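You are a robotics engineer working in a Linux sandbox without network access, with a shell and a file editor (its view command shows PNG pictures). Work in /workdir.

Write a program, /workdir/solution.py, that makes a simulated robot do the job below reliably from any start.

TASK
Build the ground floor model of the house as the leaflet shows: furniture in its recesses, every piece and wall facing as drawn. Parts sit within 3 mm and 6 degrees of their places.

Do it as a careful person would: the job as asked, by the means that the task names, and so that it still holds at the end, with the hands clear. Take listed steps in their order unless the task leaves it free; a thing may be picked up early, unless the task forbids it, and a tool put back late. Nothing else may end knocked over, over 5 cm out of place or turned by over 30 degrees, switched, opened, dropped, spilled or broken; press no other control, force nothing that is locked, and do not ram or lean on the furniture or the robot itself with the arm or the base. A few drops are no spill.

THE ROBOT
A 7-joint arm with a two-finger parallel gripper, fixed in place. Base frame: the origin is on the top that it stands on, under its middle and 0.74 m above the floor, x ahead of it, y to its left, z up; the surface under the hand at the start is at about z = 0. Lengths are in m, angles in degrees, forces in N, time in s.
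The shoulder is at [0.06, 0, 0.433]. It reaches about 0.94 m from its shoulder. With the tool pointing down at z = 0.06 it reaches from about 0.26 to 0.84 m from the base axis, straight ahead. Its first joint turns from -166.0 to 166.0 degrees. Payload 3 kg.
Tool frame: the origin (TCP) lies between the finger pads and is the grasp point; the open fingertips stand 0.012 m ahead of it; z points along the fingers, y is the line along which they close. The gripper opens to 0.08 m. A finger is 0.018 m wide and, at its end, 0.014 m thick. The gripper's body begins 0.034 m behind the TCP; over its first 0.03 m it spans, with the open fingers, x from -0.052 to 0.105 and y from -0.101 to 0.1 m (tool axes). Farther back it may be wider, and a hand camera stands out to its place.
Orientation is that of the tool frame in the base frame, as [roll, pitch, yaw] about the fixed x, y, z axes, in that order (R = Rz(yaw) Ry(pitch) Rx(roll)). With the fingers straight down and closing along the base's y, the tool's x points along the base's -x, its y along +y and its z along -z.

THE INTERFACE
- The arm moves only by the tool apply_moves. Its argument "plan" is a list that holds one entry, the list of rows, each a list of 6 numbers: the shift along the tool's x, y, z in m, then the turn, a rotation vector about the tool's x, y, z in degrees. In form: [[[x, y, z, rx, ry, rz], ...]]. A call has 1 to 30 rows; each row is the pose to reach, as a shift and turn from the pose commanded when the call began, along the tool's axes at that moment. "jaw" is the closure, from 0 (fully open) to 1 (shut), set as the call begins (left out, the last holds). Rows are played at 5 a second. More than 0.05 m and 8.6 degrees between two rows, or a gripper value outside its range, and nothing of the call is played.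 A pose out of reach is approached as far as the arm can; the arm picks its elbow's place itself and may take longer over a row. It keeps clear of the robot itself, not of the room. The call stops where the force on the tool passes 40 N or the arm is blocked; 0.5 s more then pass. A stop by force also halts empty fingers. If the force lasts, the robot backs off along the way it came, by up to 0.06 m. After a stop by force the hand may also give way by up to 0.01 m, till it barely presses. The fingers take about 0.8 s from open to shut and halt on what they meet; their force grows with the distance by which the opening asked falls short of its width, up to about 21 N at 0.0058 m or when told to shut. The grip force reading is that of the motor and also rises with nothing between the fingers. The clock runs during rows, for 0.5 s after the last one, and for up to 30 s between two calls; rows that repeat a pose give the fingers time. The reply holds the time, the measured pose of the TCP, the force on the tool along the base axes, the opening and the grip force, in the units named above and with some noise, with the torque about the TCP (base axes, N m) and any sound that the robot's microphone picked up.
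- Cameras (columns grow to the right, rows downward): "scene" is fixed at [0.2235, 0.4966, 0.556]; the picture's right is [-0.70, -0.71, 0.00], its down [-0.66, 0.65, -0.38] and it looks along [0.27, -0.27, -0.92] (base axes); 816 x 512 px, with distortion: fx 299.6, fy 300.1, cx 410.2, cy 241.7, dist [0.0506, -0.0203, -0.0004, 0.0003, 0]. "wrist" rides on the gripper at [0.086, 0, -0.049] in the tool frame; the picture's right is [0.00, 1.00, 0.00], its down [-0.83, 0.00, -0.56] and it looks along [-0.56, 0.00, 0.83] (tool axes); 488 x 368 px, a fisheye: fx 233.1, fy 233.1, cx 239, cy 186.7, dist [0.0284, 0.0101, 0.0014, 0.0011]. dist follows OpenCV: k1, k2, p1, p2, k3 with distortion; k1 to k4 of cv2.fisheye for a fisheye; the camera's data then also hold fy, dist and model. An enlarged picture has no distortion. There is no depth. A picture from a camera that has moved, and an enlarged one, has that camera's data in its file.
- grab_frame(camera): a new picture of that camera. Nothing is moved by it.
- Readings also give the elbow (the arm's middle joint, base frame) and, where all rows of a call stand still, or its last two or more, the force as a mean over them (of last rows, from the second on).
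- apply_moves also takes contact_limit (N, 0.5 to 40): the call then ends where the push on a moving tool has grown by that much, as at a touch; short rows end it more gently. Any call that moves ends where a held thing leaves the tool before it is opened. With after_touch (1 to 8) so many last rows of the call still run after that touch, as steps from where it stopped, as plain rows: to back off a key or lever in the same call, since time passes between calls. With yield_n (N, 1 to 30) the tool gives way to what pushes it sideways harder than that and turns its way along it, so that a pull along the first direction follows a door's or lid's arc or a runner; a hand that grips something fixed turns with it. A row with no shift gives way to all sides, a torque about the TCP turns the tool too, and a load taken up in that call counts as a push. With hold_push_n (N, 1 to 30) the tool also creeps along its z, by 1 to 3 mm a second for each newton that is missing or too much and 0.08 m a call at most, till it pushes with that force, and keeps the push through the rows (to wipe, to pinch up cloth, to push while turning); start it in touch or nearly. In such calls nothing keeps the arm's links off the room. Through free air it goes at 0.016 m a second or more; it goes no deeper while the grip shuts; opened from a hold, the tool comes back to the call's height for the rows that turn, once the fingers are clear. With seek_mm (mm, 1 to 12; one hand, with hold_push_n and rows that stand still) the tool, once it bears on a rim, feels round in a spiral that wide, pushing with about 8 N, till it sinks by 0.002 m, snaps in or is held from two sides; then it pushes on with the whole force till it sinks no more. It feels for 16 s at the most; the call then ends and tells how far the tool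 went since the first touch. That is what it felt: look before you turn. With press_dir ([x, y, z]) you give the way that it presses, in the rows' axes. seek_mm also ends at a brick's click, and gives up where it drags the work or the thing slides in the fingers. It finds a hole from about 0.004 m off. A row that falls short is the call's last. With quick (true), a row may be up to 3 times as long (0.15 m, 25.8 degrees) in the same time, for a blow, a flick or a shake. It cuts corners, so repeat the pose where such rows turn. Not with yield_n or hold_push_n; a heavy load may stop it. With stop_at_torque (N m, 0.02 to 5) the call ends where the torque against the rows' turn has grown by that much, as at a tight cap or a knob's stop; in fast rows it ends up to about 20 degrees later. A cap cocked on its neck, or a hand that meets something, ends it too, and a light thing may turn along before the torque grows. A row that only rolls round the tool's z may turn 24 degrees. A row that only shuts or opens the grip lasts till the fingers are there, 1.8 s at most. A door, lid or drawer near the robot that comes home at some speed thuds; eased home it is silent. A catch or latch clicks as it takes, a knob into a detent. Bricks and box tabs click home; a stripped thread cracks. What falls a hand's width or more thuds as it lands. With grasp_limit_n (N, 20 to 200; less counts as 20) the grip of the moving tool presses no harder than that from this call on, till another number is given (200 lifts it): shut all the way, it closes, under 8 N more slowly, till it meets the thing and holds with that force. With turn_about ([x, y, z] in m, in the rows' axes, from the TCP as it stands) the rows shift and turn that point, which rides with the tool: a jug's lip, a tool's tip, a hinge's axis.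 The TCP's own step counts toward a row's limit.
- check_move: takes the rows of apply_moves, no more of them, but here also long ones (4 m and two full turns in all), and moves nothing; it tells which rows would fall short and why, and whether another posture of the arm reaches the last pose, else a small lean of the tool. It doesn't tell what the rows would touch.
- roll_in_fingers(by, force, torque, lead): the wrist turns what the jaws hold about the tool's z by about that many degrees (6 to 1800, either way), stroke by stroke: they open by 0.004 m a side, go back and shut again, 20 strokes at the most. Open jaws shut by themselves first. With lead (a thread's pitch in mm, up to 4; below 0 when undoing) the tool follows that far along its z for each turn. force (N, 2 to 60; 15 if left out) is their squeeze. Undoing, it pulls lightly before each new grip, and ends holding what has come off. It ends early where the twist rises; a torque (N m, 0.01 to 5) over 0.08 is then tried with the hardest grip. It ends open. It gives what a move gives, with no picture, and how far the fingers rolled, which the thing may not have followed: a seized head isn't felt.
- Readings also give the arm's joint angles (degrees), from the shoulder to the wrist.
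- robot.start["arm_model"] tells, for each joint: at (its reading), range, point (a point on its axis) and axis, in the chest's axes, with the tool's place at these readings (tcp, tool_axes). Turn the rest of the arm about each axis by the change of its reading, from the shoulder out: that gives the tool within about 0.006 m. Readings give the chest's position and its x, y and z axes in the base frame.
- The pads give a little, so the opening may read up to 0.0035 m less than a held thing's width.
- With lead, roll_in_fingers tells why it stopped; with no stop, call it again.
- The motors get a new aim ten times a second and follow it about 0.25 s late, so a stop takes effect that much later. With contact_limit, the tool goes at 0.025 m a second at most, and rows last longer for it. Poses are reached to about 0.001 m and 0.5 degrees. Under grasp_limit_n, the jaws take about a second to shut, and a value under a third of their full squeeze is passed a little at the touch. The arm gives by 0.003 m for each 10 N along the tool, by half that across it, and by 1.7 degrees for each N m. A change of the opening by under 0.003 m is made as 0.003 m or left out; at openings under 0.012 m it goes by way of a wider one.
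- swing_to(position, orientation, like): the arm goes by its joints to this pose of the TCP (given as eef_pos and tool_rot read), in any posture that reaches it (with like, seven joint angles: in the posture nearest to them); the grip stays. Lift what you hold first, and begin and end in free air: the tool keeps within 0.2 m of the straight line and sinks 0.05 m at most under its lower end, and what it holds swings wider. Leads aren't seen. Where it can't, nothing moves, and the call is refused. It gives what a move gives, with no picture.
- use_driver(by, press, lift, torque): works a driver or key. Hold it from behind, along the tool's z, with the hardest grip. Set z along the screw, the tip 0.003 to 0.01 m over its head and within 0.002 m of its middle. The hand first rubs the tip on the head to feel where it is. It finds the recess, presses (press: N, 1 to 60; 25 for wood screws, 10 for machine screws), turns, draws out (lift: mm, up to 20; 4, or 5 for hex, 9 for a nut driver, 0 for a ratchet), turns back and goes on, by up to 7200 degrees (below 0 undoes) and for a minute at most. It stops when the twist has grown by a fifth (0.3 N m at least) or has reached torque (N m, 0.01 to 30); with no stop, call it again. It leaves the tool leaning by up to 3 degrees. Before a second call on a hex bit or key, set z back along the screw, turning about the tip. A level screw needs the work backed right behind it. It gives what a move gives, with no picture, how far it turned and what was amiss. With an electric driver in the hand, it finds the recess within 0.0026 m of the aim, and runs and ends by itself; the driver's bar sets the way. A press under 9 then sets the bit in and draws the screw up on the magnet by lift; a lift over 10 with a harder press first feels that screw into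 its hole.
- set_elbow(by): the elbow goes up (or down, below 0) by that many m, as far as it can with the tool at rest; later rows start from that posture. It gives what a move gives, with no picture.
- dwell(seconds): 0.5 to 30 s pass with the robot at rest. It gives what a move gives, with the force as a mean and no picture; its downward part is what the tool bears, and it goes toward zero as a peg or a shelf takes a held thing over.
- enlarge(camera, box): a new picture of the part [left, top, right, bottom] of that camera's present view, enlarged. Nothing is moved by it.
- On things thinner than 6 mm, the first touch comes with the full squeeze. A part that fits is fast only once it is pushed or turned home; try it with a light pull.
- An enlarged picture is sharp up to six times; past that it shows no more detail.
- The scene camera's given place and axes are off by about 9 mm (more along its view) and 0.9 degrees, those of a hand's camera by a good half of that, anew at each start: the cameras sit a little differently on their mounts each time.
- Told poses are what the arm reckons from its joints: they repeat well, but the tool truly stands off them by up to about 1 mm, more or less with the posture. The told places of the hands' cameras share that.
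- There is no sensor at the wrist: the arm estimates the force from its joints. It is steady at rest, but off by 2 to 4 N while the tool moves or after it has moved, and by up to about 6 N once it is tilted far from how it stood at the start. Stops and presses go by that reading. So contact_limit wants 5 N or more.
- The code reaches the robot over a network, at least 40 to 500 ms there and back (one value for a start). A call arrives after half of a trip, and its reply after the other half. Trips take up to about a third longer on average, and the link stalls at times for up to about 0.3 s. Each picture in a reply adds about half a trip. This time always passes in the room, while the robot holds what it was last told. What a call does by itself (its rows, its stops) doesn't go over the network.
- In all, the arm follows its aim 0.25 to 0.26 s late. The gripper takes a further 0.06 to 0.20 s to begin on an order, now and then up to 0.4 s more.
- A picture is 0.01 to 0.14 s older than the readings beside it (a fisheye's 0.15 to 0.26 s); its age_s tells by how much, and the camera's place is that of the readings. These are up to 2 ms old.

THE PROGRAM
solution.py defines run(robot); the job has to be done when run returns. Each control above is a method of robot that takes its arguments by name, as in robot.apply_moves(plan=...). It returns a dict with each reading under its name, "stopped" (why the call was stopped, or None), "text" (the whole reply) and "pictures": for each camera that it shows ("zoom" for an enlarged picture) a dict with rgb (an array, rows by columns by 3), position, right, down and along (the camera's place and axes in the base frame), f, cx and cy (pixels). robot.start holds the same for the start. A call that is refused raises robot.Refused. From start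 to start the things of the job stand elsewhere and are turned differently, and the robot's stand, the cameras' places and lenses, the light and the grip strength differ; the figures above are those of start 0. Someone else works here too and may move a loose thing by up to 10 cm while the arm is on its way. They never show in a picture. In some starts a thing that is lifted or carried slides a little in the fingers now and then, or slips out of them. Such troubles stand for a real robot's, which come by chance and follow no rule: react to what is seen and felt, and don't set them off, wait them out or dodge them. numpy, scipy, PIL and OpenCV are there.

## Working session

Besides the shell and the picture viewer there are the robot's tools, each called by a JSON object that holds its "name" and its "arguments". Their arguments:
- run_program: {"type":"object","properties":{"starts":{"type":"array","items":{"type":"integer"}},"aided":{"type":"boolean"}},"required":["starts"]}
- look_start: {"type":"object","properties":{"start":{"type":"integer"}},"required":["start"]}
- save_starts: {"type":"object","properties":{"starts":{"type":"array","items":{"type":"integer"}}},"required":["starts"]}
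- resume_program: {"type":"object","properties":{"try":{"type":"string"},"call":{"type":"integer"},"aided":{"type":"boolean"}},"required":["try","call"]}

Start 0 reads:
time: 0.0
eef_pos: [0.4593, 0.1839, 0.2614]
tool_rot: [-180.0, 0.0, -180.0]
force: [0.0, 0.0, 0.0]
ft_torque: [0.0, 0.0, 0.0]
grip_width: 0.0801
finger_force: 0.0
joint angles: [24.5, -0.8, 0.2, 148.8, 0.0, 32.1, 24.8]
elbow: [0.1312, 0.0329, 0.75]
chest position: [0.0, -0.0, 0.433]
chest axes: [[1.0, 0.0, 0.0], [0.0, 1.0, 0.0], [0.0, 0.0, 1.0]]
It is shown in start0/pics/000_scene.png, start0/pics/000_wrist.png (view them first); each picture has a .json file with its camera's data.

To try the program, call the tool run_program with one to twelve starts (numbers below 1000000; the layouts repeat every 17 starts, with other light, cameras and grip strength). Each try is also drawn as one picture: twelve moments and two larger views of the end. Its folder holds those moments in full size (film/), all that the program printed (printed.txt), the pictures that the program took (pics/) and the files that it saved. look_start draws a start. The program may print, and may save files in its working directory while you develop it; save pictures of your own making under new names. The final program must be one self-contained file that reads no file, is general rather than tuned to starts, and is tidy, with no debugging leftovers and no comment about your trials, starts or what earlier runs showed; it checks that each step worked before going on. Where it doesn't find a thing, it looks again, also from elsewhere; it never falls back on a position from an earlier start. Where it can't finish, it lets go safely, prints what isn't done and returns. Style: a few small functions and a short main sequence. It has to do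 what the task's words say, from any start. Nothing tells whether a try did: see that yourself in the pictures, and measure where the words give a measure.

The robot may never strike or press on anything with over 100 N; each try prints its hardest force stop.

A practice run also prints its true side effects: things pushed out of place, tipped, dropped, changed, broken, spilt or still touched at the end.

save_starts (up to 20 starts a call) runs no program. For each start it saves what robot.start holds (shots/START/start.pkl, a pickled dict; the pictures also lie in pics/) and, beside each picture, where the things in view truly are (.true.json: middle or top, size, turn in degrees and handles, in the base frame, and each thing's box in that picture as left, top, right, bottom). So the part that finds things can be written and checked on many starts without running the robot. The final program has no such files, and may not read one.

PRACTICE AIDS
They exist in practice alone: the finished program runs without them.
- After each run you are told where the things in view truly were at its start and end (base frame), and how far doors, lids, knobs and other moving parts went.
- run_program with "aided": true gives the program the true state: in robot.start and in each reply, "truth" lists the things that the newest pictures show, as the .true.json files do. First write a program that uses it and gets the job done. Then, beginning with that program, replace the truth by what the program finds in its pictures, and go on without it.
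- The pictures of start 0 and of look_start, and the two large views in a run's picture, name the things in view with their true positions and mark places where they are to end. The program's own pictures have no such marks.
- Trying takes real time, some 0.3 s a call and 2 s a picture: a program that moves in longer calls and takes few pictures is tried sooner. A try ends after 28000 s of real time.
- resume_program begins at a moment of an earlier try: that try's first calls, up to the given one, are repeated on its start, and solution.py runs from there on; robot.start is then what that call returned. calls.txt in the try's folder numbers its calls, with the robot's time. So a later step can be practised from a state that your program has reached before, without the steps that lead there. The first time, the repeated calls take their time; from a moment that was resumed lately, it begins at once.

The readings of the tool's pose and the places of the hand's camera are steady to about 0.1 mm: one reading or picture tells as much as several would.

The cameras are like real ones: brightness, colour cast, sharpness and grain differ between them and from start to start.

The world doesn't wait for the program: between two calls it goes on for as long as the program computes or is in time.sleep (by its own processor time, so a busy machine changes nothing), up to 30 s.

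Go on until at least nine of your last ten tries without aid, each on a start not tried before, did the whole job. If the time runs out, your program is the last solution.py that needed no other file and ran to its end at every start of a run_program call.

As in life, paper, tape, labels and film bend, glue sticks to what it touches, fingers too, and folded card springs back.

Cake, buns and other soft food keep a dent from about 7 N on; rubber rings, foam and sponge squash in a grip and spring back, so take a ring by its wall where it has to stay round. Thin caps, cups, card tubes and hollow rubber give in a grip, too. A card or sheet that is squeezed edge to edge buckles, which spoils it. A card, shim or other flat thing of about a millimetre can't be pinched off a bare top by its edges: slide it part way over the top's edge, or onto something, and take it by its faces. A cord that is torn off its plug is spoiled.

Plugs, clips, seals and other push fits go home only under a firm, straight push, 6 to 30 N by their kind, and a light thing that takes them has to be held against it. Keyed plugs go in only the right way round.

```bash
cd /workdir; ls -laR . | head -50; cat start0/pics/*.json; nproc; free -g; python3 -c "import cv2, scipy, numpy; print(cv2.__version__, scipy.__version__, numpy.__version__)"
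```

```text
.:
total 16
drwxr-xr-x  4 agent agent 4096 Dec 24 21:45 .
drwxr-xr-x 22 root  root  4096 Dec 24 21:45 ..
drwxr-xr-x  2 agent agent 4096 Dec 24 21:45 pics
drwxr-xr-x  3 agent agent 4096 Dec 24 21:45 start0

./pics:
total 8
drwxr-xr-x 2 agent agent 4096 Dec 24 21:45 .
drwxr-xr-x 4 agent agent 4096 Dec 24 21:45 ..

./start0:
total 12
drwxr-xr-x 3 agent agent 4096 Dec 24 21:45 .
drwxr-xr-x 4 agent agent 4096 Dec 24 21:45 ..
drwxr-xr-x 2 agent agent 4096 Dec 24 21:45 pics

./start0/pics:
total 884
drwxr-xr-x 2 agent agent   4096 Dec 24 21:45 .
drwxr-xr-x 3 agent agent   4096 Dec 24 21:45 ..
-rw-r--r-- 1 agent agent    277 Jan  1  1970 000_scene.json
-rw-r--r-- 1 agent agent 613450 Jan  1  1970 000_scene.png
-rw-r--r-- 1 agent agent    270 Jan  1  1970 000_wrist.json
-rw-r--r-- 1 agent agent 270530 Jan  1  1970 000_wrist.png
{"position": [0.2235, 0.4966, 0.556], "right": [-0.7026, -0.7116, 0.0], "down": [-0.6576, 0.6494, -0.3819], "along": [0.2718, -0.2684, -0.9242], "f": 299.6, "cx": 410.2, "cy": 241.7, "fy": 300.1, "dist": [0.0506, -0.0203, -0.0004, 0.0003, 0], "model": "radial", "age_s": 0.026}{"position": [0.373, 0.1845, 0.3109], "right": [0.0007, 1.0, -0.0007], "down": [0.8276, -0.0002, 0.5613], "along": [0.5613, -0.001, -0.8276], "f": 233.1, "cx": 239.0, "cy": 186.7, "fy": 233.1, "dist": [0.0284, 0.0101, 0.0014, 0.0011], "model": "fisheye", "age_s": 0.237}2
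               total        used        free      shared  buff/cache   available
Mem:               3           0           3           0           0           3
Swap:              0           0           0
4.12.0 1.16.1 2.3.5
```

View /workdir/start0/pics/000_scene.png

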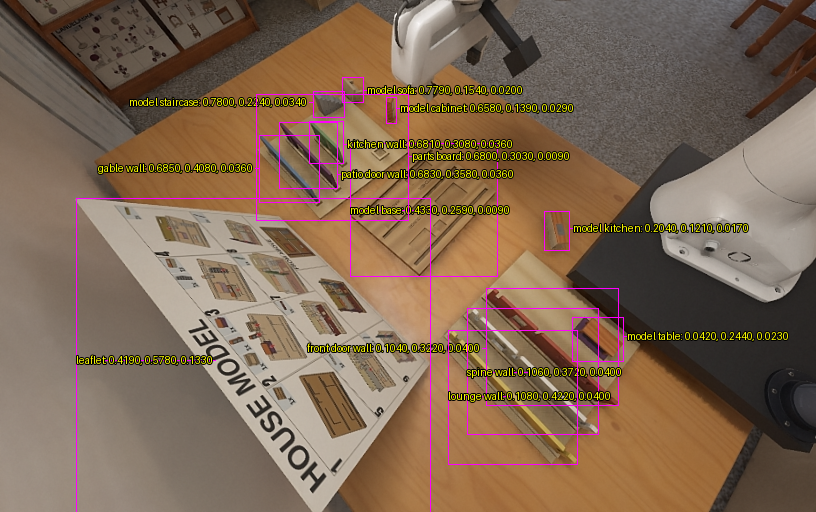

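View /workdir/start0/pics/000_wrist.png

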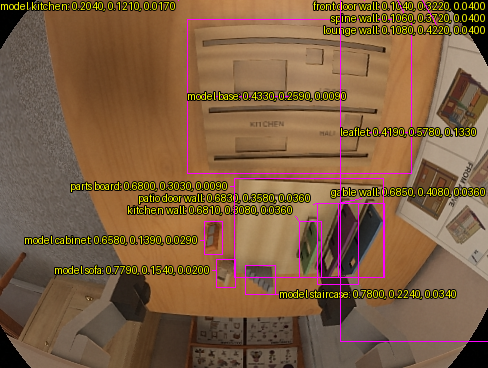

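{"name": "save_starts", "arguments": {"starts": [0,1,2,3,4,5,6,7,8,9,10,11,12,13,14,15,16]}}

```text
shots/0: start.pkl, pics/000_scene.true.json, pics/000_wrist.true.json
shots/1: start.pkl, pics/000_scene.true.json, pics/000_wrist.true.json
shots/2: start.pkl, pics/000_scene.true.json, pics/000_wrist.true.json
shots/3: start.pkl, pics/000_scene.true.json, pics/000_wrist.true.json
shots/4: start.pkl, pics/000_scene.true.json, pics/000_wrist.true.json
shots/5: start.pkl, pics/000_scene.true.json, pics/000_wrist.true.json
shots/6: start.pkl, pics/000_scene.true.json, pics/000_wrist.true.json
shots/7: start.pkl, pics/000_scene.true.json, pics/000_wrist.true.json
shots/8: start.pkl, pics/000_scene.true.json, pics/000_wrist.true.json
shots/9: start.pkl, pics/000_scene.true.json, pics/000_wrist.true.json
shots/10: start.pkl, pics/000_scene.true.json, pics/000_wrist.true.json
shots/11: start.pkl, pics/000_scene.true.json, pics/000_wrist.true.json
shots/12: start.pkl, pics/000_scene.true.json, pics/000_wrist.true.json
shots/13: start.pkl, pics/000_scene.true.json, pics/000_wrist.true.json
shots/14: start.pkl, pics/000_scene.true.json, pics/000_wrist.true.json
shots/15: start.pkl, pics/000_scene.true.json, pics/000_wrist.true.json
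shots/16: start.pkl, pics/000_scene.true.json, pics/000_wrist.true.json
```

{"name": "look_start", "arguments": {"start": 1}}

```text
time: 0.0
eef_pos: [0.4128, 0.2816, 0.2407]
tool_rot: [-180.0, 0.0, -179.9]
force: [0.0, 0.0, 0.0]
ft_torque: [0.0, 0.0, 0.0]
grip_width: 0.08
finger_force: 0.1
joint angles: [38.6, 3.9, 0.0, 146.9, 0.0, 29.2, 38.6]
elbow: [0.141, 0.065, 0.7429]
chest position: [-0.0, 0.0, 0.433]
chest axes: [[1.0, 0.0004, 0.0], [-0.0004, 1.0, 0.0], [0.0, 0.0, 1.0]]
pictures: runs/002_start1/pics/000_scene.png, runs/002_start1/pics/000_wrist.png
```

```bash
cd /workdir; ls -R shots/0 runs; python3 -c "
import json
print(json.dumps(json.load(open('shots/0/pics/000_scene.true.json')),indent=0)[:100])
for t in json.load(open('shots/0/pics/000_scene.true.json')): print(t)
"; cat shots/0/pics/000_scene.true.json; python3 -c "
import pickle
d=pickle.load(open('/workdir/shots/0/start.pkl','rb'))
for k,v in d.items():
    if k=='pictures':
        for c,p in v.items(): print(c,{a:(b if a!='rgb' else b.shape) for a,b in p.items()})
    else: print(k,v)
"
```

```text
runs:
002_start1

runs/002_start1:
pics

runs/002_start1/pics:
000_scene.json
000_scene.png
000_wrist.json
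000_wrist.png

shots/0:
pics
start.pkl

shots/0/pics:
000_scene.json
000_scene.png
000_scene.true.json
000_wrist.json
000_wrist.png
000_wrist.true.json
{
"time_s": 0.0,
"things": [
{
"name": "model base",
"centre": [
0.433,
0.259,
0.009
],
"size": [
0.
time_s
things
{"time_s": 0.0, "things": [{"name": "model base", "centre": [0.433, 0.259, 0.009], "size": [0.244, 0.19, 0.018], "yaw": 93.0, "tilt": 0, "foot_top_z": [0.0, 0.018], "box": [350, 143, 497, 276]}, {"name": "front door wall", "centre": [0.104, 0.322, 0.04], "size": [0.226, 0.006, 0.063], "yaw": -2.0, "tilt": 0, "foot_top_z": [0.008, 0.071], "box": [486, 288, 618, 405]}, {"name": "spine wall", "centre": [0.106, 0.372, 0.04], "size": [0.226, 0.006, 0.063], "yaw": -2.0, "tilt": 0, "foot_top_z": [0.008, 0.071], "box": [467, 308, 598, 434]}, {"name": "lounge wall", "centre": [0.108, 0.422, 0.04], "size": [0.226, 0.006, 0.063], "yaw": -2.0, "tilt": 0, "foot_top_z": [0.008, 0.071], "box": [448, 330, 577, 464]}, {"name": "kitchen wall", "centre": [0.681, 0.308, 0.036], "size": [0.094, 0.006, 0.056], "yaw": -2.0, "tilt": 0, "foot_top_z": [0.008, 0.064], "box": [309, 121, 343, 163]}, {"name": "patio door wall", "centre": [0.683, 0.358, 0.036], "size": [0.178, 0.006, 0.056], "yaw": -2.0, "tilt": 0, "foot_top_z": [0.008, 0.064], "box": [279, 122, 337, 188]}, {"name": "gable wall", "centre": [0.685, 0.408, 0.036], "size": [0.178, 0.006, 0.056], "yaw": -2.0, "tilt": 0, "foot_top_z": [0.008, 0.064], "box": [259, 135, 319, 202]}, {"name": "model table", "centre": [0.042, 0.244, 0.023], "size": [0.062, 0.038, 0.03], "yaw": -2.0, "tilt": 0, "foot_top_z": [0.008, 0.038], "box": [572, 317, 623, 361]}, {"name": "model kitchen", "centre": [0.204, 0.121, 0.017], "size": [0.068, 0.02, 0.033], "yaw": -44.0, "tilt": 0, "foot_top_z": [0.0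, 0.033], "box": [544, 211, 569, 250]}, {"name": "model cabinet", "centre": [0.658, 0.139, 0.029], "size": [0.02, 0.018, 0.058], "yaw": -65.0, "tilt": 0, "foot_top_z": [0.0, 0.058], "box": [386, 97, 396, 123]}, {"name": "model sofa", "centre": [0.779, 0.154, 0.02], "size": [0.048, 0.028, 0.033], "yaw": -10.0, "tilt": 18, "foot_top_z": [0.0, 0.04], "box": [342, 77, 363, 102]}, {"name": "model staircase", "centre": [0.78, 0.224, 0.034], "size": [0.026, 0.054, 0.052], "yaw": -6.0, "tilt": 0, "foot_top_z": [0.008, 0.06], "box": [313, 91, 344, 117]}, {"name": "parts board", "centre": [0.68, 0.303, 0.009], "size": [0.24, 0.25, 0.017], "yaw": -2.0, "tilt": 0, "foot_top_z": [0.0, 0.017], "box": [256, 94, 408, 220]}, {"name": "leaflet", "centre": [0.419, 0.578, 0.133], "size": [0.42, 0.193, 0.265], "yaw": 2.0, "tilt": 0, "foot_top_z": [0.0, 0.265], "box": [76, 198, 430, 517]}]}stopped None
text time: 0.0
eef_pos: [0.4593, 0.1839, 0.2614]
tool_rot: [-180.0, 0.0, -180.0]
force: [0.0, 0.0, 0.0]
ft_torque: [0.0, 0.0, 0.0]
grip_width: 0.0801
finger_force: 0.0
joint angles: [24.5, -0.8, 0.2, 148.8, 0.0, 32.1, 24.8]
elbow: [0.1312, 0.0329, 0.75]
chest position: [0.0, -0.0, 0.433]
chest axes: [[1.0, 0.0, 0.0], [0.0, 1.0, 0.0], [0.0, 0.0, 1.0]]
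time 0.0
eef_pos [0.4593, 0.1839, 0.2614]
tool_rot [-180.0, 0.0, -180.0]
force [0.0, 0.0, 0.0]
ft_torque [0.0, 0.0, 0.0]
grip_width 0.0801
finger_force 0.0
joint angles [24.5, -0.8, 0.2, 148.8, 0.0, 32.1, 24.8]
elbow [0.1312, 0.0329, 0.75]
chest position [0.0, -0.0, 0.433]
chest axes [[1.0, 0.0, 0.0], [0.0, 1.0, 0.0], [0.0, 0.0, 1.0]]
scene {'position': array([0.2235, 0.4966, 0.556 ]), 'right': array([-0.7026, -0.7116,  0.    ]), 'down': array([-0.6576,  0.6494, -0.3819]), 'along': array([ 0.2718, -0.2684, -0.9242]), 'f': 299.6, 'cx': 410.2, 'cy': 241.7, 'fy': 300.1, 'dist': array([ 0.0506, -0.0203, -0.0004,  0.0003,  0.    ]), 'model': 'radial', 'age_s': 0.026, 'rgb': (512, 816, 3)}
wrist {'position': array([0.373 , 0.1845, 0.3109]), 'right': array([ 7.e-04,  1.e+00, -7.e-04]), 'down': array([ 8.276e-01, -2.000e-04,  5.613e-01]), 'along': array([ 0.5613, -0.001 , -0.8276]), 'f': 233.1, 'cx': 239.0, 'cy': 186.7, 'fy': 233.1, 'dist': array([0.0284, 0.0101, 0.0014, 0.0011]), 'model': 'fisheye', 'age_s': 0.237, 'rgb': (368, 488, 3)}
arm_model {'at': [24.51, -0.81, 0.23, 148.75, 0.0, 32.05, 24.76], 'range': [[-164.0, 164.0], [-99.0, 99.0], [-164.0, 164.0], [6.0, 174.0], [-164.0, 164.0], [-33.0, 179.0], [-209.0, 119.0]], 'point': [[0.06, 0.0, 0.0], [0.06, 0.0, 0.0], [0.056, -0.0018, 0.316], [0.1309, 0.0327, 0.3172], [0.3795, 0.1472, 0.0355], [0.3795, 0.1472, 0.0355], [0.4594, 0.184, -0.0715]], 'axis': [[0.0, 0.0, 1.0], [-0.4148, 0.9099, 0.0], [-0.0128, -0.0058, 0.9999], [-0.4184, 0.9082, -0.0001], [0.482, 0.222, -0.8476], [-0.4185, 0.9082, -0.0001], [0.0, -0.0001, -1.0]], 'slides': [False, False, False, False, False, False, False], 'tcp': [0.4594, 0.184, -0.1715], 'tool_axes': [[-1.0, 0.0004, 0.0], [0.0004, 1.0, -0.0001], [0.0, -0.0001, -1.0]]}
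```

View /workdir/runs/002_start1/pics/000_scene.png

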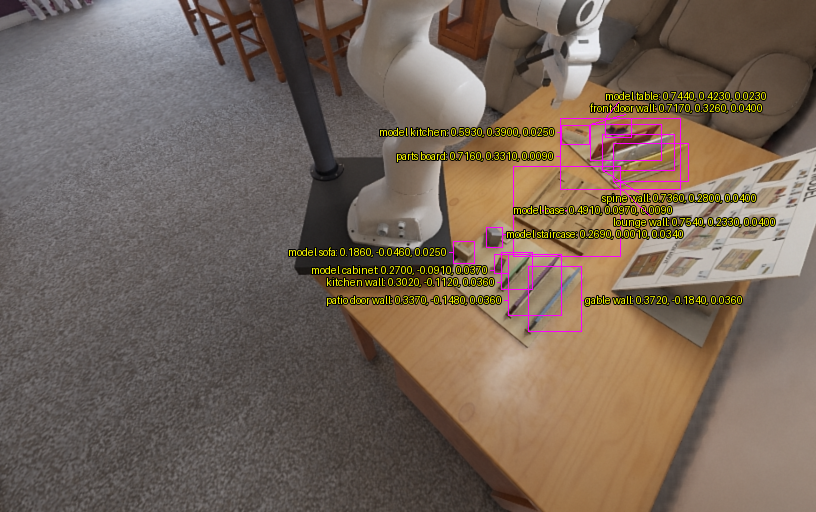

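```bash
cd /workdir; python3 -c "
import json,pickle
for s in range(17):
    d=pickle.load(open(f'shots/{s}/start.pkl','rb'))
    print('==',s,d['eef_pos'],d['tool_rot'],d['pictures']['scene']['position'],d['pictures']['scene']['along'],d['pictures']['scene']['f'],d['pictures']['wrist']['f'], d['pictures']['scene']['rgb'].shape)
    seen={}
    for c in ('scene','wrist'):
        for t in json.load(open(f'shots/{s}/pics/000_{c}.true.json'))['things']:
            seen[(t['name'],tuple(t['centre']))]=t
    for t in seen.values(): print('  ',t['name'].ljust(18),t['centre'],t['size'],t['yaw'],t['tilt'],t['foot_top_z'],{k:v for k,v in t.items() if k not in ('name','centre','size','yaw','tilt','foot_top_z','box')} or '')
"
python3 -c "
import cv2,numpy as np
for k,ss in enumerate([range(0,6),range(6,12),range(12,17)]):
    ims=[cv2.imread(f'/workdir/shots/{s}/pics/000_scene.png') for s in ss]
    while len(ims)<6: ims.append(ims[0]*0)
    cv2.imwrite(f'/workdir/pics/m{k}.png',np.vstack([np.hstack(ims[i:i+2]) for i in (0,2,4)]))
"
```

```text
== 0 [0.4593, 0.1839, 0.2614] [-180.0, 0.0, -180.0] [0.2235 0.4966 0.556 ] [ 0.2718 -0.2684 -0.9242] 299.6 233.1 (512, 816, 3)
   model base         [0.433, 0.259, 0.009] [0.244, 0.19, 0.018] 93.0 0 [0.0, 0.018] 
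   front door wall    [0.104, 0.322, 0.04] [0.226, 0.006, 0.063] -2.0 0 [0.008, 0.071] 
   spine wall         [0.106, 0.372, 0.04] [0.226, 0.006, 0.063] -2.0 0 [0.008, 0.071] 
   lounge wall        [0.108, 0.422, 0.04] [0.226, 0.006, 0.063] -2.0 0 [0.008, 0.071] 
   kitchen wall       [0.681, 0.308, 0.036] [0.094, 0.006, 0.056] -2.0 0 [0.008, 0.064] 
   patio door wall    [0.683, 0.358, 0.036] [0.178, 0.006, 0.056] -2.0 0 [0.008, 0.064] 
   gable wall         [0.685, 0.408, 0.036] [0.178, 0.006, 0.056] -2.0 0 [0.008, 0.064] 
   model table        [0.042, 0.244, 0.023] [0.062, 0.038, 0.03] -2.0 0 [0.008, 0.038] 
   model kitchen      [0.204, 0.121, 0.017] [0.068, 0.02, 0.033] -44.0 0 [0.0, 0.033] 
   model cabinet      [0.658, 0.139, 0.029] [0.02, 0.018, 0.058] -65.0 0 [0.0, 0.058] 
   model sofa         [0.779, 0.154, 0.02] [0.048, 0.028, 0.033] -10.0 18 [0.0, 0.04] 
   model staircase    [0.78, 0.224, 0.034] [0.026, 0.054, 0.052] -6.0 0 [0.008, 0.06] 
   parts board        [0.68, 0.303, 0.009] [0.24, 0.25, 0.017] -2.0 0 [0.0, 0.017] 
   leaflet            [0.419, 0.578, 0.133] [0.42, 0.193, 0.265] 2.0 0 [0.0, 0.265] 
== 1 [0.4128, 0.2816, 0.2407] [-180.0, 0.0, -179.9] [ 0.0502 -0.4928  0.7173] [ 0.0131  0.5688 -0.8224] 323.5 233.1 (512, 816, 3)
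   model base         [0.491, 0.097, 0.009] [0.244, 0.19, 0.018] -131.0 0 [0.0, 0.018] 
   front door wall    [0.717, 0.326, 0.04] [0.226, 0.006, 0.063] -158.0 0 [0.008, 0.071] 
   spine wall         [0.736, 0.28, 0.04] [0.226, 0.006, 0.063] -158.0 0 [0.008, 0.071] 
   lounge wall        [0.754, 0.233, 0.04] [0.226, 0.006, 0.063] -158.0 0 [0.008, 0.071] 
   kitchen wall       [0.302, -0.112, 0.036] [0.094, 0.006, 0.056] -136.0 0 [0.008, 0.064] 
   patio door wall    [0.337, -0.148, 0.036] [0.178, 0.006, 0.056] -136.0 0 [0.008, 0.064] 
   gable wall         [0.372, -0.184, 0.036] [0.178, 0.006, 0.056] -136.0 0 [0.008, 0.064] 
   model table        [0.744, 0.423, 0.023] [0.062, 0.038, 0.03] -158.0 0 [0.008, 0.038] 
   model kitchen      [0.593, 0.39, 0.025] [0.068, 0.02, 0.033] 143.0 0 [0.008, 0.041] 
   model cabinet      [0.27, -0.091, 0.037] [0.02, 0.018, 0.058] -29.0 0 [0.008, 0.066] 
   model sofa         [0.186, -0.046, 0.025] [0.048, 0.028, 0.033] 136.0 0 [0.008, 0.041] 
   model staircase    [0.269, 0.001, 0.034] [0.026, 0.054, 0.052] 176.0 0 [0.008, 0.06] 
   parts board        [0.716, 0.331, 0.009] [0.24, 0.25, 0.017] -158.0 0 [0.0, 0.017] 
== 2 [0.4072, 0.1519, 0.321] [180.0, -0.1, -180.0] [0.2204 0.4937 0.7167] [ 0.0349 -0.4936 -0.869 ] 424.5 233.1 (512, 816, 3)
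   model base         [0.378, 0.322, 0.009] [0.244, 0.19, 0.018] -6.0 0 [0.0, 0.018] 
   front door wall    [0.021, 0.342, 0.04] [0.226, 0.006, 0.063] 0.0 0 [0.008, 0.071] 
   spine wall         [0.021, 0.392, 0.04] [0.226, 0.006, 0.063] 0.0 0 [0.008, 0.071] 
   lounge wall        [0.021, 0.442, 0.04] [0.226, 0.006, 0.063] 0.0 0 [0.008, 0.071] 
   kitchen wall       [0.655, 0.3, 0.036] [0.094, 0.006, 0.056] 0.0 0 [0.008, 0.064] 
   patio door wall    [0.655, 0.35, 0.036] [0.178, 0.006, 0.056] 0.0 0 [0.008, 0.064] 
   gable wall         [0.655, 0.4, 0.036] [0.178, 0.006, 0.056] 0.0 0 [0.008, 0.064] 
   model table        [-0.038, 0.262, 0.023] [0.062, 0.038, 0.03] 0.0 0 [0.008, 0.038] 
   model kitchen      [0.192, 0.081, 0.017] [0.068, 0.02, 0.033] 177.0 0 [0.0, 0.033] 
   model cabinet      [0.744, 0.176, 0.037] [0.02, 0.018, 0.058] 104.0 0 [0.008, 0.066] 
   model sofa         [0.575, 0.164, 0.023] [0.048, 0.028, 0.033] -65.0 17 [0.0, 0.047] 
   model staircase    [0.668, 0.14, 0.026] [0.026, 0.054, 0.052] -81.0 0 [0.0, 0.052] 
   parts board        [0.655, 0.295, 0.009] [0.24, 0.25, 0.017] 0.0 0 [0.0, 0.017] 
== 3 [0.5083, 0.2343, 0.2939] [-180.0, 0.0, -179.9] [ 0.217  -0.4912  0.719 ] [-0.2291  0.6847 -0.6918] 411.2 233.1 (512, 816, 3)
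   model base         [0.524, 0.083, 0.009] [0.244, 0.19, 0.018] 49.0 0 [0.0, 0.018] 
   front door wall    [0.749, 0.317, 0.04] [0.226, 0.006, 0.063] -126.0 0 [0.008, 0.071] 
   spine wall         [0.789, 0.287, 0.04] [0.226, 0.006, 0.063] -126.0 0 [0.008, 0.071] 
   lounge wall        [0.83, 0.258, 0.04] [0.226, 0.006, 0.063] -126.0 0 [0.008, 0.071] 
   kitchen wall       [0.31, -0.12, 0.036] [0.094, 0.006, 0.056] -135.0 0 [0.008, 0.064] 
   patio door wall    [0.346, -0.156, 0.036] [0.178, 0.006, 0.056] -135.0 0 [0.008, 0.064] 
   gable wall         [0.381, -0.191, 0.036] [0.178, 0.006, 0.056] -135.0 0 [0.008, 0.064] 
   model table        [0.719, 0.412, 0.023] [0.062, 0.038, 0.03] -126.0 0 [0.008, 0.038] 
   model kitchen      [0.608, 0.278, 0.025] [0.068, 0.02, 0.033] 133.0 0 [0.008, 0.041] 
   model cabinet      [0.288, 0.084, 0.029] [0.02, 0.018, 0.058] -148.0 0 [0.0, 0.058] 
   model sofa         [0.208, 0.107, 0.017] [0.048, 0.028, 0.033] -174.0 0 [0.0, 0.033] 
   model staircase    [0.269, -0.033, 0.034] [0.026, 0.054, 0.052] -50.0 0 [0.008, 0.06] 
   parts board        [0.745, 0.32, 0.009] [0.24, 0.25, 0.017] -126.0 0 [0.0, 0.017] 
   leaflet            [0.741, -0.062, 0.133] [0.42, 0.193, 0.265] -132.0 0 [0.0, 0.265] 
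== 4 [0.4698, 0.2938, 0.3392] [180.0, 0.0, -180.0] [0.2244 0.4951 0.5569] [ 0.3404 -0.3871 -0.8569] 299.6 233.1 (512, 816, 3)
   model base         [0.478, 0.248, 0.009] [0.244, 0.19, 0.018] -75.0 0 [0.0, 0.018] 
   front door wall    [0.157, 0.309, 0.04] [0.226, 0.006, 0.063] -7.0 0 [0.008, 0.071] 
   spine wall         [0.163, 0.358, 0.04] [0.226, 0.006, 0.063] -7.0 0 [0.008, 0.071] 
   lounge wall        [0.17, 0.408, 0.04] [0.226, 0.006, 0.063] -7.0 0 [0.008, 0.071] 
   kitchen wall       [0.742, 0.305, 0.036] [0.094, 0.006, 0.056] -1.0 0 [0.008, 0.064] 
   patio door wall    [0.744, 0.355, 0.036] [0.178, 0.006, 0.056] -1.0 0 [0.008, 0.064] 
   gable wall         [0.745, 0.405, 0.036] [0.178, 0.006, 0.056] -1.0 0 [0.008, 0.064] 
   model table        [0.087, 0.237, 0.023] [0.062, 0.038, 0.03] -7.0 0 [0.008, 0.038] 
   model kitchen      [0.237, 0.193, 0.025] [0.068, 0.02, 0.033] 44.0 0 [0.008, 0.041] 
   model cabinet      [0.657, 0.141, 0.029] [0.02, 0.018, 0.058] -128.0 0 [0.0, 0.058] 
   model sofa         [0.771, 0.258, 0.025] [0.048, 0.028, 0.033] 122.0 0 [0.008, 0.041] 
   model staircase    [0.852, 0.211, 0.034] [0.026, 0.054, 0.052] -88.0 0 [0.008, 0.06] 
   leaflet            [0.463, 0.569, 0.133] [0.42, 0.193, 0.265] -3.0 0 [0.0, 0.265] 
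   parts board        [0.742, 0.3, 0.009] [0.24, 0.25, 0.017] -1.0 0 [0.0, 0.017] 
== 5 [0.3235, 0.2657, 0.32] [180.0, 0.0, -180.0] [ 0.3944 -0.4931  0.7186] [-0.435   0.537  -0.7228] 335.6 233.1 (512, 816, 3)
   model base         [0.265, 0.413, 0.009] [0.244, 0.19, 0.018] -86.0 0 [0.0, 0.018] 
   front door wall    [0.299, 0.715, 0.04] [0.226, 0.006, 0.063] -81.0 0 [0.008, 0.071] 
   spine wall         [0.348, 0.722, 0.04] [0.226, 0.006, 0.063] -81.0 0 [0.008, 0.071] 
   lounge wall        [0.398, 0.73, 0.04] [0.226, 0.006, 0.063] -81.0 0 [0.008, 0.071] 
   kitchen wall       [0.306, 0.141, 0.036] [0.094, 0.006, 0.056] -91.0 0 [0.008, 0.064] 
   patio door wall    [0.356, 0.14, 0.036] [0.178, 0.006, 0.056] -91.0 0 [0.008, 0.064] 
   gable wall         [0.406, 0.138, 0.036] [0.178, 0.006, 0.056] -91.0 0 [0.008, 0.064] 
   model table        [0.211, 0.762, 0.023] [0.062, 0.038, 0.03] -81.0 0 [0.008, 0.038] 
   model kitchen      [0.232, 0.606, 0.025] [0.068, 0.02, 0.033] -92.0 0 [0.008, 0.041] 
   model cabinet      [0.258, 0.192, 0.037] [0.02, 0.018, 0.058] 179.0 0 [0.008, 0.066] 
   model sofa         [0.163, 0.169, 0.022] [0.048, 0.028, 0.033] 179.0 14 [0.0, 0.043] 
   model staircase    [0.194, 0.05, 0.034] [0.026, 0.054, 0.052] -35.0 0 [0.008, 0.06] 
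   parts board        [0.301, 0.141, 0.009] [0.24, 0.25, 0.017] -91.0 0 [0.0, 0.017] 
   leaflet            [0.568, 0.407, 0.133] [0.42, 0.193, 0.265] -90.0 0 [0.0, 0.265] 
== 6 [0.1661, 0.4857, 0.2546] [180.0, -0.1, -179.9] [ 0.3971 -0.638   0.5647] [-0.2229  0.9441 -0.2431] 390.3 233.1 (512, 816, 3)
   model base         [0.497, 0.292, 0.009] [0.244, 0.19, 0.018] 78.0 0 [0.0, 0.018] 
   front door wall    [0.12, 0.305, 0.04] [0.226, 0.006, 0.063] 1.0 0 [0.008, 0.071] 
   spine wall         [0.119, 0.355, 0.04] [0.226, 0.006, 0.063] 1.0 0 [0.008, 0.071] 
   lounge wall        [0.119, 0.405, 0.04] [0.226, 0.006, 0.063] 1.0 0 [0.008, 0.071] 
   kitchen wall       [0.767, 0.297, 0.036] [0.094, 0.006, 0.056] 1.0 0 [0.008, 0.064] 
   patio door wall    [0.766, 0.347, 0.036] [0.178, 0.006, 0.056] 1.0 0 [0.008, 0.064] 
   gable wall         [0.766, 0.397, 0.036] [0.178, 0.006, 0.056] 1.0 0 [0.008, 0.064] 
   model table        [0.278, 0.259, 0.015] [0.062, 0.038, 0.03] 91.0 0 [0.0, 0.03] 
   model kitchen      [0.302, 0.08, 0.017] [0.068, 0.02, 0.033] -33.0 0 [0.0, 0.033] 
   model cabinet      [0.722, 0.094, 0.029] [0.02, 0.018, 0.058] -39.0 0 [0.0, 0.058] 
   model sofa         [0.767, 0.252, 0.025] [0.048, 0.028, 0.033] -93.0 0 [0.008, 0.041] 
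   model staircase    [0.884, 0.197, 0.034] [0.026, 0.054, 0.052] 104.0 0 [0.008, 0.06] 
   parts board        [0.12, 0.3, 0.009] [0.24, 0.25, 0.017] 1.0 0 [0.0, 0.017] 
   leaflet            [0.462, 0.576, 0.133] [0.42, 0.193, 0.265] 2.0 0 [0.0, 0.265] 
== 7 [0.1315, 0.4266, 0.3303] [-179.9, 0.0, 180.0] [0.3987 0.4997 0.7151] [-0.1016 -0.0214 -0.9946] 305.8 233.1 (512, 816, 3)
   model base         [0.37, 0.288, 0.009] [0.244, 0.19, 0.018] -89.0 0 [0.0, 0.018] 
   front door wall    [0.037, 0.311, 0.04] [0.226, 0.006, 0.063] 0.0 0 [0.008, 0.071] 
   spine wall         [0.037, 0.361, 0.04] [0.226, 0.006, 0.063] 0.0 0 [0.008, 0.071] 
   lounge wall        [0.037, 0.411, 0.04] [0.226, 0.006, 0.063] 0.0 0 [0.008, 0.071] 
   kitchen wall       [0.662, 0.314, 0.036] [0.094, 0.006, 0.056] -2.0 0 [0.008, 0.064] 
   patio door wall    [0.663, 0.364, 0.036] [0.178, 0.006, 0.056] -2.0 0 [0.008, 0.064] 
   gable wall         [0.665, 0.414, 0.036] [0.178, 0.006, 0.056] -2.0 0 [0.008, 0.064] 
   model table        [0.189, 0.089, 0.015] [0.062, 0.038, 0.03] 85.0 0 [0.0, 0.03] 
   model kitchen      [0.098, 0.231, 0.025] [0.068, 0.02, 0.033] 0.0 0 [0.008, 0.041] 
   model cabinet      [0.591, 0.105, 0.029] [0.02, 0.018, 0.058] 7.0 0 [0.0, 0.058] 
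   model sofa         [0.663, 0.155, 0.02] [0.048, 0.028, 0.033] -139.0 18 [0.0, 0.04] 
   model staircase    [0.782, 0.148, 0.013] [0.026, 0.054, 0.052] -131.0 90 [0.0, 0.026] 
   parts board        [0.037, 0.306, 0.009] [0.24, 0.25, 0.017] 0.0 0 [0.0, 0.017] 
   leaflet            [0.398, 0.561, 0.133] [0.42, 0.193, 0.265] -2.0 0 [0.0, 0.265] 
== 8 [0.4752, 0.0996, 0.288] [180.0, 0.0, 180.0] [0.2252 0.4961 0.5569] [ 0.41   -0.3058 -0.8593] 299.6 233.1 (512, 816, 3)
   model base         [0.352, 0.224, 0.009] [0.244, 0.19, 0.018] -83.0 0 [0.0, 0.018] 
   front door wall    [0.079, 0.257, 0.04] [0.226, 0.006, 0.063] -1.0 0 [0.008, 0.071] 
   spine wall         [0.08, 0.307, 0.04] [0.226, 0.006, 0.063] -1.0 0 [0.008, 0.071] 
   lounge wall        [0.081, 0.357, 0.04] [0.226, 0.006, 0.063] -1.0 0 [0.008, 0.071] 
   kitchen wall       [0.654, 0.267, 0.036] [0.094, 0.006, 0.056] -1.0 0 [0.008, 0.064] 
   patio door wall    [0.655, 0.317, 0.036] [0.178, 0.006, 0.056] -1.0 0 [0.008, 0.064] 
   gable wall         [0.656, 0.367, 0.036] [0.178, 0.006, 0.056] -1.0 0 [0.008, 0.064] 
   model table        [0.174, 0.086, 0.015] [0.062, 0.038, 0.03] -57.0 0 [0.0, 0.03] 
   model kitchen      [0.198, 0.2, 0.025] [0.068, 0.02, 0.033] 77.0 0 [0.008, 0.041] 
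   model cabinet      [0.66, 0.199, 0.037] [0.02, 0.018, 0.058] 84.0 0 [0.008, 0.066] 
   model sofa         [0.765, 0.156, 0.025] [0.048, 0.028, 0.033] 54.0 0 [0.008, 0.041] 
   model staircase    [0.65, 0.093, 0.026] [0.026, 0.054, 0.052] -96.0 0 [0.0, 0.052] 
   parts board        [0.654, 0.262, 0.009] [0.24, 0.25, 0.017] -1.0 0 [0.0, 0.017] 
== 9 [0.3382, 0.2667, 0.264] [-180.0, 0.0, -179.9] [ 0.3949 -0.4916  0.5596] [-0.3984  0.6541 -0.643 ] 365.8 233.1 (512, 816, 3)
   model base         [0.424, 0.24, 0.009] [0.244, 0.19, 0.018] 3.0 0 [0.0, 0.018] 
   front door wall    [0.124, 0.318, 0.04] [0.226, 0.006, 0.063] 3.0 0 [0.008, 0.071] 
   spine wall         [0.121, 0.368, 0.04] [0.226, 0.006, 0.063] 3.0 0 [0.008, 0.071] 
   lounge wall        [0.118, 0.418, 0.04] [0.226, 0.006, 0.063] 3.0 0 [0.008, 0.071] 
   kitchen wall       [0.705, 0.3, 0.036] [0.094, 0.006, 0.056] 0.0 0 [0.008, 0.064] 
   patio door wall    [0.705, 0.35, 0.036] [0.178, 0.006, 0.056] 0.0 0 [0.008, 0.064] 
   gable wall         [0.705, 0.4, 0.036] [0.178, 0.006, 0.056] 0.0 0 [0.008, 0.064] 
   model table        [0.222, 0.255, 0.023] [0.062, 0.038, 0.03] 27.0 0 [0.008, 0.038] 
   model kitchen      [0.249, 0.09, 0.017] [0.068, 0.02, 0.033] -28.0 0 [0.0, 0.033] 
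   model cabinet      [0.707, 0.141, 0.029] [0.02, 0.018, 0.058] -164.0 0 [0.0, 0.058] 
   model sofa         [0.588, 0.086, 0.017] [0.048, 0.028, 0.033] 133.0 0 [0.0, 0.033] 
   model staircase    [0.818, 0.247, 0.034] [0.026, 0.054, 0.052] 69.0 0 [0.008, 0.06] 
   parts board        [0.124, 0.313, 0.009] [0.24, 0.25, 0.017] 3.0 0 [0.0, 0.017] 
   leaflet            [0.466, 0.575, 0.133] [0.42, 0.193, 0.265] 2.0 0 [0.0, 0.265] 
   parts board        [0.705, 0.295, 0.009] [0.24, 0.25, 0.017] 0.0 0 [0.0, 0.017] 
== 10 [0.3775, 0.3046, 0.2471] [180.0, 0.0, -179.9] [0.2234 0.4994 0.5555] [ 0.2668 -0.0451 -0.9627] 332.0 233.1 (512, 816, 3)
   model base         [0.467, 0.317, 0.009] [0.244, 0.19, 0.018] -179.0 0 [0.0, 0.018] 
   front door wall    [0.127, 0.294, 0.04] [0.226, 0.006, 0.063] 0.0 0 [0.008, 0.071] 
   spine wall         [0.127, 0.344, 0.04] [0.226, 0.006, 0.063] 0.0 0 [0.008, 0.071] 
   lounge wall        [0.127, 0.394, 0.04] [0.226, 0.006, 0.063] 0.0 0 [0.008, 0.071] 
   kitchen wall       [0.755, 0.3, 0.036] [0.094, 0.006, 0.056] 0.0 0 [0.008, 0.064] 
   patio door wall    [0.755, 0.35, 0.036] [0.178, 0.006, 0.056] 0.0 0 [0.008, 0.064] 
   gable wall         [0.755, 0.4, 0.036] [0.178, 0.006, 0.056] 0.0 0 [0.008, 0.064] 
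   model table        [0.232, 0.244, 0.023] [0.062, 0.038, 0.03] 144.0 0 [0.008, 0.038] 
   model kitchen      [0.317, 0.12, 0.017] [0.068, 0.02, 0.033] 77.0 0 [0.0, 0.033] 
   model cabinet      [0.728, 0.252, 0.037] [0.02, 0.018, 0.058] -143.0 0 [0.008, 0.066] 
   model sofa         [0.719, 0.126, 0.017] [0.048, 0.028, 0.033] 85.0 0 [0.0, 0.033] 
   model staircase    [0.783, 0.152, 0.031] [0.026, 0.054, 0.052] 158.0 13 [0.0, 0.063] 
   leaflet            [0.502, 0.561, 0.133] [0.42, 0.193, 0.265] 6.0 0 [0.0, 0.265] 
   parts board        [0.127, 0.289, 0.009] [0.24, 0.25, 0.017] 0.0 0 [0.0, 0.017] 
   parts board        [0.755, 0.295, 0.009] [0.24, 0.25, 0.017] 0.0 0 [0.0, 0.017] 
== 11 [0.3676, 0.3166, 0.2729] [180.0, 0.0, -179.9] [0.2228 0.4973 0.5557] [ 0.2229 -0.2106 -0.9518] 329.7 233.1 (512, 816, 3)
   model base         [0.484, 0.242, 0.009] [0.244, 0.19, 0.018] 0.0 0 [0.0, 0.018] 
   front door wall    [0.178, 0.316, 0.04] [0.226, 0.006, 0.063] 6.0 0 [0.008, 0.071] 
   spine wall         [0.173, 0.365, 0.04] [0.226, 0.006, 0.063] 6.0 0 [0.008, 0.071] 
   lounge wall        [0.168, 0.415, 0.04] [0.226, 0.006, 0.063] 6.0 0 [0.008, 0.071] 
   kitchen wall       [0.753, 0.306, 0.036] [0.094, 0.006, 0.056] -2.0 0 [0.008, 0.064] 
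   patio door wall    [0.754, 0.356, 0.036] [0.178, 0.006, 0.056] -2.0 0 [0.008, 0.064] 
   gable wall         [0.755, 0.406, 0.036] [0.178, 0.006, 0.056] -2.0 0 [0.008, 0.064] 
   model table        [0.126, 0.23, 0.023] [0.062, 0.038, 0.03] 6.0 0 [0.008, 0.038] 
   model kitchen      [0.271, 0.218, 0.025] [0.068, 0.02, 0.033] -74.0 0 [0.008, 0.041] 
   model cabinet      [0.782, 0.234, 0.037] [0.02, 0.018, 0.058] 76.0 0 [0.008, 0.066] 
   model sofa         [0.771, 0.16, 0.021] [0.048, 0.028, 0.033] -30.0 13 [0.0, 0.043] 
   model staircase    [0.878, 0.157, 0.031] [0.026, 0.054, 0.052] -136.0 12 [0.0, 0.062] 
   leaflet            [0.48, 0.564, 0.133] [0.42, 0.193, 0.265] -1.0 0 [0.0, 0.265] 
   parts board        [0.178, 0.311, 0.009] [0.24, 0.25, 0.017] 6.0 0 [0.0, 0.017] 
== 12 [0.4579, 0.3223, 0.3349] [-180.0, 0.0, -179.8] [0.2209 0.4941 0.5565] [ 0.0718 -0.4581 -0.886 ] 343.0 233.1 (512, 816, 3)
   model base         [0.459, 0.305, 0.009] [0.244, 0.19, 0.018] -2.0 0 [0.0, 0.018] 
   front door wall    [0.128, 0.299, 0.04] [0.226, 0.006, 0.063] 11.0 0 [0.008, 0.071] 
   spine wall         [0.119, 0.348, 0.04] [0.226, 0.006, 0.063] 11.0 0 [0.008, 0.071] 
   lounge wall        [0.11, 0.397, 0.04] [0.226, 0.006, 0.063] 11.0 0 [0.008, 0.071] 
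   kitchen wall       [0.732, 0.304, 0.036] [0.094, 0.006, 0.056] 1.0 0 [0.008, 0.064] 
   patio door wall    [0.731, 0.354, 0.036] [0.178, 0.006, 0.056] 1.0 0 [0.008, 0.064] 
   gable wall         [0.731, 0.404, 0.036] [0.178, 0.006, 0.056] 1.0 0 [0.008, 0.064] 
   model table        [0.258, 0.168, 0.02] [0.062, 0.038, 0.03] 60.0 8 [0.0, 0.04] 
   model kitchen      [0.202, 0.231, 0.025] [0.068, 0.02, 0.033] 11.0 0 [0.008, 0.041] 
   model cabinet      [0.696, 0.138, 0.009] [0.02, 0.018, 0.058] 97.0 92 [-0.002, 0.02] 
   model sofa         [0.631, 0.097, 0.017] [0.048, 0.028, 0.033] 63.0 0 [0.0, 0.033] 
   model staircase    [0.85, 0.139, 0.026] [0.026, 0.054, 0.052] 57.0 0 [0.0, 0.052] 
   leaflet            [0.483, 0.566, 0.133] [0.42, 0.193, 0.265] 1.0 0 [0.0, 0.265] 
   parts board        [0.732, 0.299, 0.009] [0.24, 0.25, 0.017] 1.0 0 [0.0, 0.017] 
== 13 [0.5288, -0.0023, 0.3404] [179.9, 0.4, -179.8] [0.3986 0.4912 0.5587] [-0.1074 -0.686  -0.7197] 336.3 233.1 (512, 816, 3)
   model base         [0.451, 0.279, 0.009] [0.244, 0.19, 0.018] -4.0 0 [0.0, 0.018] 
   front door wall    [0.167, 0.296, 0.04] [0.226, 0.006, 0.063] -10.0 0 [0.008, 0.071] 
   spine wall         [0.176, 0.345, 0.04] [0.226, 0.006, 0.063] -10.0 0 [0.008, 0.071] 
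   lounge wall        [0.184, 0.395, 0.04] [0.226, 0.006, 0.063] -10.0 0 [0.008, 0.071] 
   kitchen wall       [0.749, 0.283, 0.036] [0.094, 0.006, 0.056] -2.0 0 [0.008, 0.064] 
   patio door wall    [0.751, 0.333, 0.036] [0.178, 0.006, 0.056] -2.0 0 [0.008, 0.064] 
   gable wall         [0.752, 0.383, 0.036] [0.178, 0.006, 0.056] -2.0 0 [0.008, 0.064] 
   model table        [0.094, 0.228, 0.023] [0.062, 0.038, 0.03] -10.0 0 [0.008, 0.038] 
   model kitchen      [0.242, 0.158, 0.025] [0.068, 0.02, 0.033] 79.0 0 [0.008, 0.041] 
   model cabinet      [0.644, 0.249, 0.037] [0.02, 0.018, 0.058] 59.0 0 [0.008, 0.066] 
   model sofa         [0.829, 0.209, 0.025] [0.048, 0.028, 0.033] -17.0 0 [0.008, 0.041] 
   model staircase    [0.65, 0.12, 0.013] [0.026, 0.054, 0.052] 135.0 90 [0.0, 0.026] 
== 14 [0.4483, -0.0747, 0.3072] [-180.0, 0.0, -179.9] [0.0588 0.4977 0.5589] [ 0.6877 -0.1841 -0.7022] 323.5 233.1 (512, 816, 3)
   model base         [0.495, 0.258, 0.009] [0.244, 0.19, 0.018] 0.0 0 [0.0, 0.018] 
   front door wall    [0.193, 0.298, 0.04] [0.226, 0.006, 0.063] -13.0 0 [0.008, 0.071] 
   spine wall         [0.204, 0.347, 0.04] [0.226, 0.006, 0.063] -13.0 0 [0.008, 0.071] 
   lounge wall        [0.215, 0.396, 0.04] [0.226, 0.006, 0.063] -13.0 0 [0.008, 0.071] 
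   kitchen wall       [0.758, 0.298, 0.036] [0.094, 0.006, 0.056] -1.0 0 [0.008, 0.064] 
   patio door wall    [0.759, 0.348, 0.036] [0.178, 0.006, 0.056] -1.0 0 [0.008, 0.064] 
   gable wall         [0.759, 0.398, 0.036] [0.178, 0.006, 0.056] -1.0 0 [0.008, 0.064] 
   model table        [0.117, 0.233, 0.023] [0.062, 0.038, 0.03] -13.0 0 [0.008, 0.038] 
   model kitchen      [0.234, 0.136, 0.022] [0.068, 0.02, 0.033] 79.0 9 [0.0, 0.043] 
   model cabinet      [0.699, 0.126, 0.029] [0.02, 0.018, 0.058] 4.0 0 [0.0, 0.058] 
   model sofa         [0.792, 0.217, 0.025] [0.048, 0.028, 0.033] -146.0 0 [0.008, 0.041] 
   model staircase    [0.881, 0.181, 0.034] [0.026, 0.054, 0.052] 50.0 0 [0.008, 0.06] 
== 15 [0.4898, 0.1617, 0.3044] [180.0, 0.0, -180.0] [0.0572 0.4979 0.5575] [ 0.5597 -0.1702 -0.811 ] 310.6 233.1 (512, 816, 3)
   model base         [0.287, 0.401, 0.009] [0.244, 0.19, 0.018] -176.0 0 [0.0, 0.018] 
   front door wall    [0.274, 0.71, 0.04] [0.226, 0.006, 0.063] -61.0 0 [0.008, 0.071] 
   spine wall         [0.318, 0.734, 0.04] [0.226, 0.006, 0.063] -61.0 0 [0.008, 0.071] 
   lounge wall        [0.362, 0.758, 0.04] [0.226, 0.006, 0.063] -61.0 0 [0.008, 0.071] 
   kitchen wall       [0.3, 0.145, 0.036] [0.094, 0.006, 0.056] -90.0 0 [0.008, 0.064] 
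   patio door wall    [0.35, 0.145, 0.036] [0.178, 0.006, 0.056] -90.0 0 [0.008, 0.064] 
   gable wall         [0.4, 0.145, 0.036] [0.178, 0.006, 0.056] -90.0 0 [0.008, 0.064] 
   model table        [0.175, 0.724, 0.023] [0.062, 0.038, 0.03] -61.0 0 [0.008, 0.038] 
   model kitchen      [0.264, 0.588, 0.025] [0.068, 0.02, 0.033] -174.0 0 [0.008, 0.041] 
   model cabinet      [0.259, 0.292, 0.02] [0.02, 0.018, 0.058] -3.0 66 [0.0, 0.04] 
   model sofa         [0.21, 0.169, 0.025] [0.048, 0.028, 0.033] -138.0 0 [0.008, 0.041] 
   model staircase    [0.267, 0.015, 0.032] [0.026, 0.054, 0.052] 162.0 15 [0.0, 0.065] 
   parts board        [0.295, 0.145, 0.009] [0.24, 0.25, 0.017] -90.0 0 [0.0, 0.017] 
   leaflet            [0.572, 0.465, 0.133] [0.42, 0.193, 0.265] -90.0 0 [0.0, 0.265] 
== 16 [0.3526, 0.3051, 0.2634] [-180.0, 0.0, 180.0] [0.223  0.4947 0.7166] [ 0.2366 -0.4175 -0.8774] 402.0 233.1 (512, 816, 3)
   model base         [0.479, 0.293, 0.009] [0.244, 0.19, 0.018] 89.0 0 [0.0, 0.018] 
   front door wall    [0.204, 0.301, 0.04] [0.226, 0.006, 0.063] -12.0 0 [0.008, 0.071] 
   spine wall         [0.215, 0.35, 0.04] [0.226, 0.006, 0.063] -12.0 0 [0.008, 0.071] 
   lounge wall        [0.225, 0.399, 0.04] [0.226, 0.006, 0.063] -12.0 0 [0.008, 0.071] 
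   kitchen wall       [0.784, 0.317, 0.036] [0.094, 0.006, 0.056] 4.0 0 [0.008, 0.064] 
   patio door wall    [0.781, 0.367, 0.036] [0.178, 0.006, 0.056] 4.0 0 [0.008, 0.064] 
   gable wall         [0.777, 0.417, 0.036] [0.178, 0.006, 0.056] 4.0 0 [0.008, 0.064] 
   model table        [0.128, 0.236, 0.023] [0.062, 0.038, 0.03] -12.0 0 [0.008, 0.038] 
   model kitchen      [0.285, 0.232, 0.025] [0.068, 0.02, 0.033] -70.0 0 [0.008, 0.041] 
   model cabinet      [0.766, 0.142, 0.009] [0.02, 0.018, 0.058] -76.0 92 [-0.002, 0.02] 
   model sofa         [0.817, 0.193, 0.025] [0.048, 0.028, 0.033] -177.0 0 [0.008, 0.041] 
   model staircase    [0.644, 0.108, 0.026] [0.026, 0.054, 0.052] 49.0 0 [0.0, 0.052] 
   parts board        [0.203, 0.296, 0.009] [0.24, 0.25, 0.017] -12.0 0 [0.0, 0.017] 
   leaflet            [0.517, 0.566, 0.133] [0.42, 0.193, 0.265] 1.0 0 [0.0, 0.265] 
```

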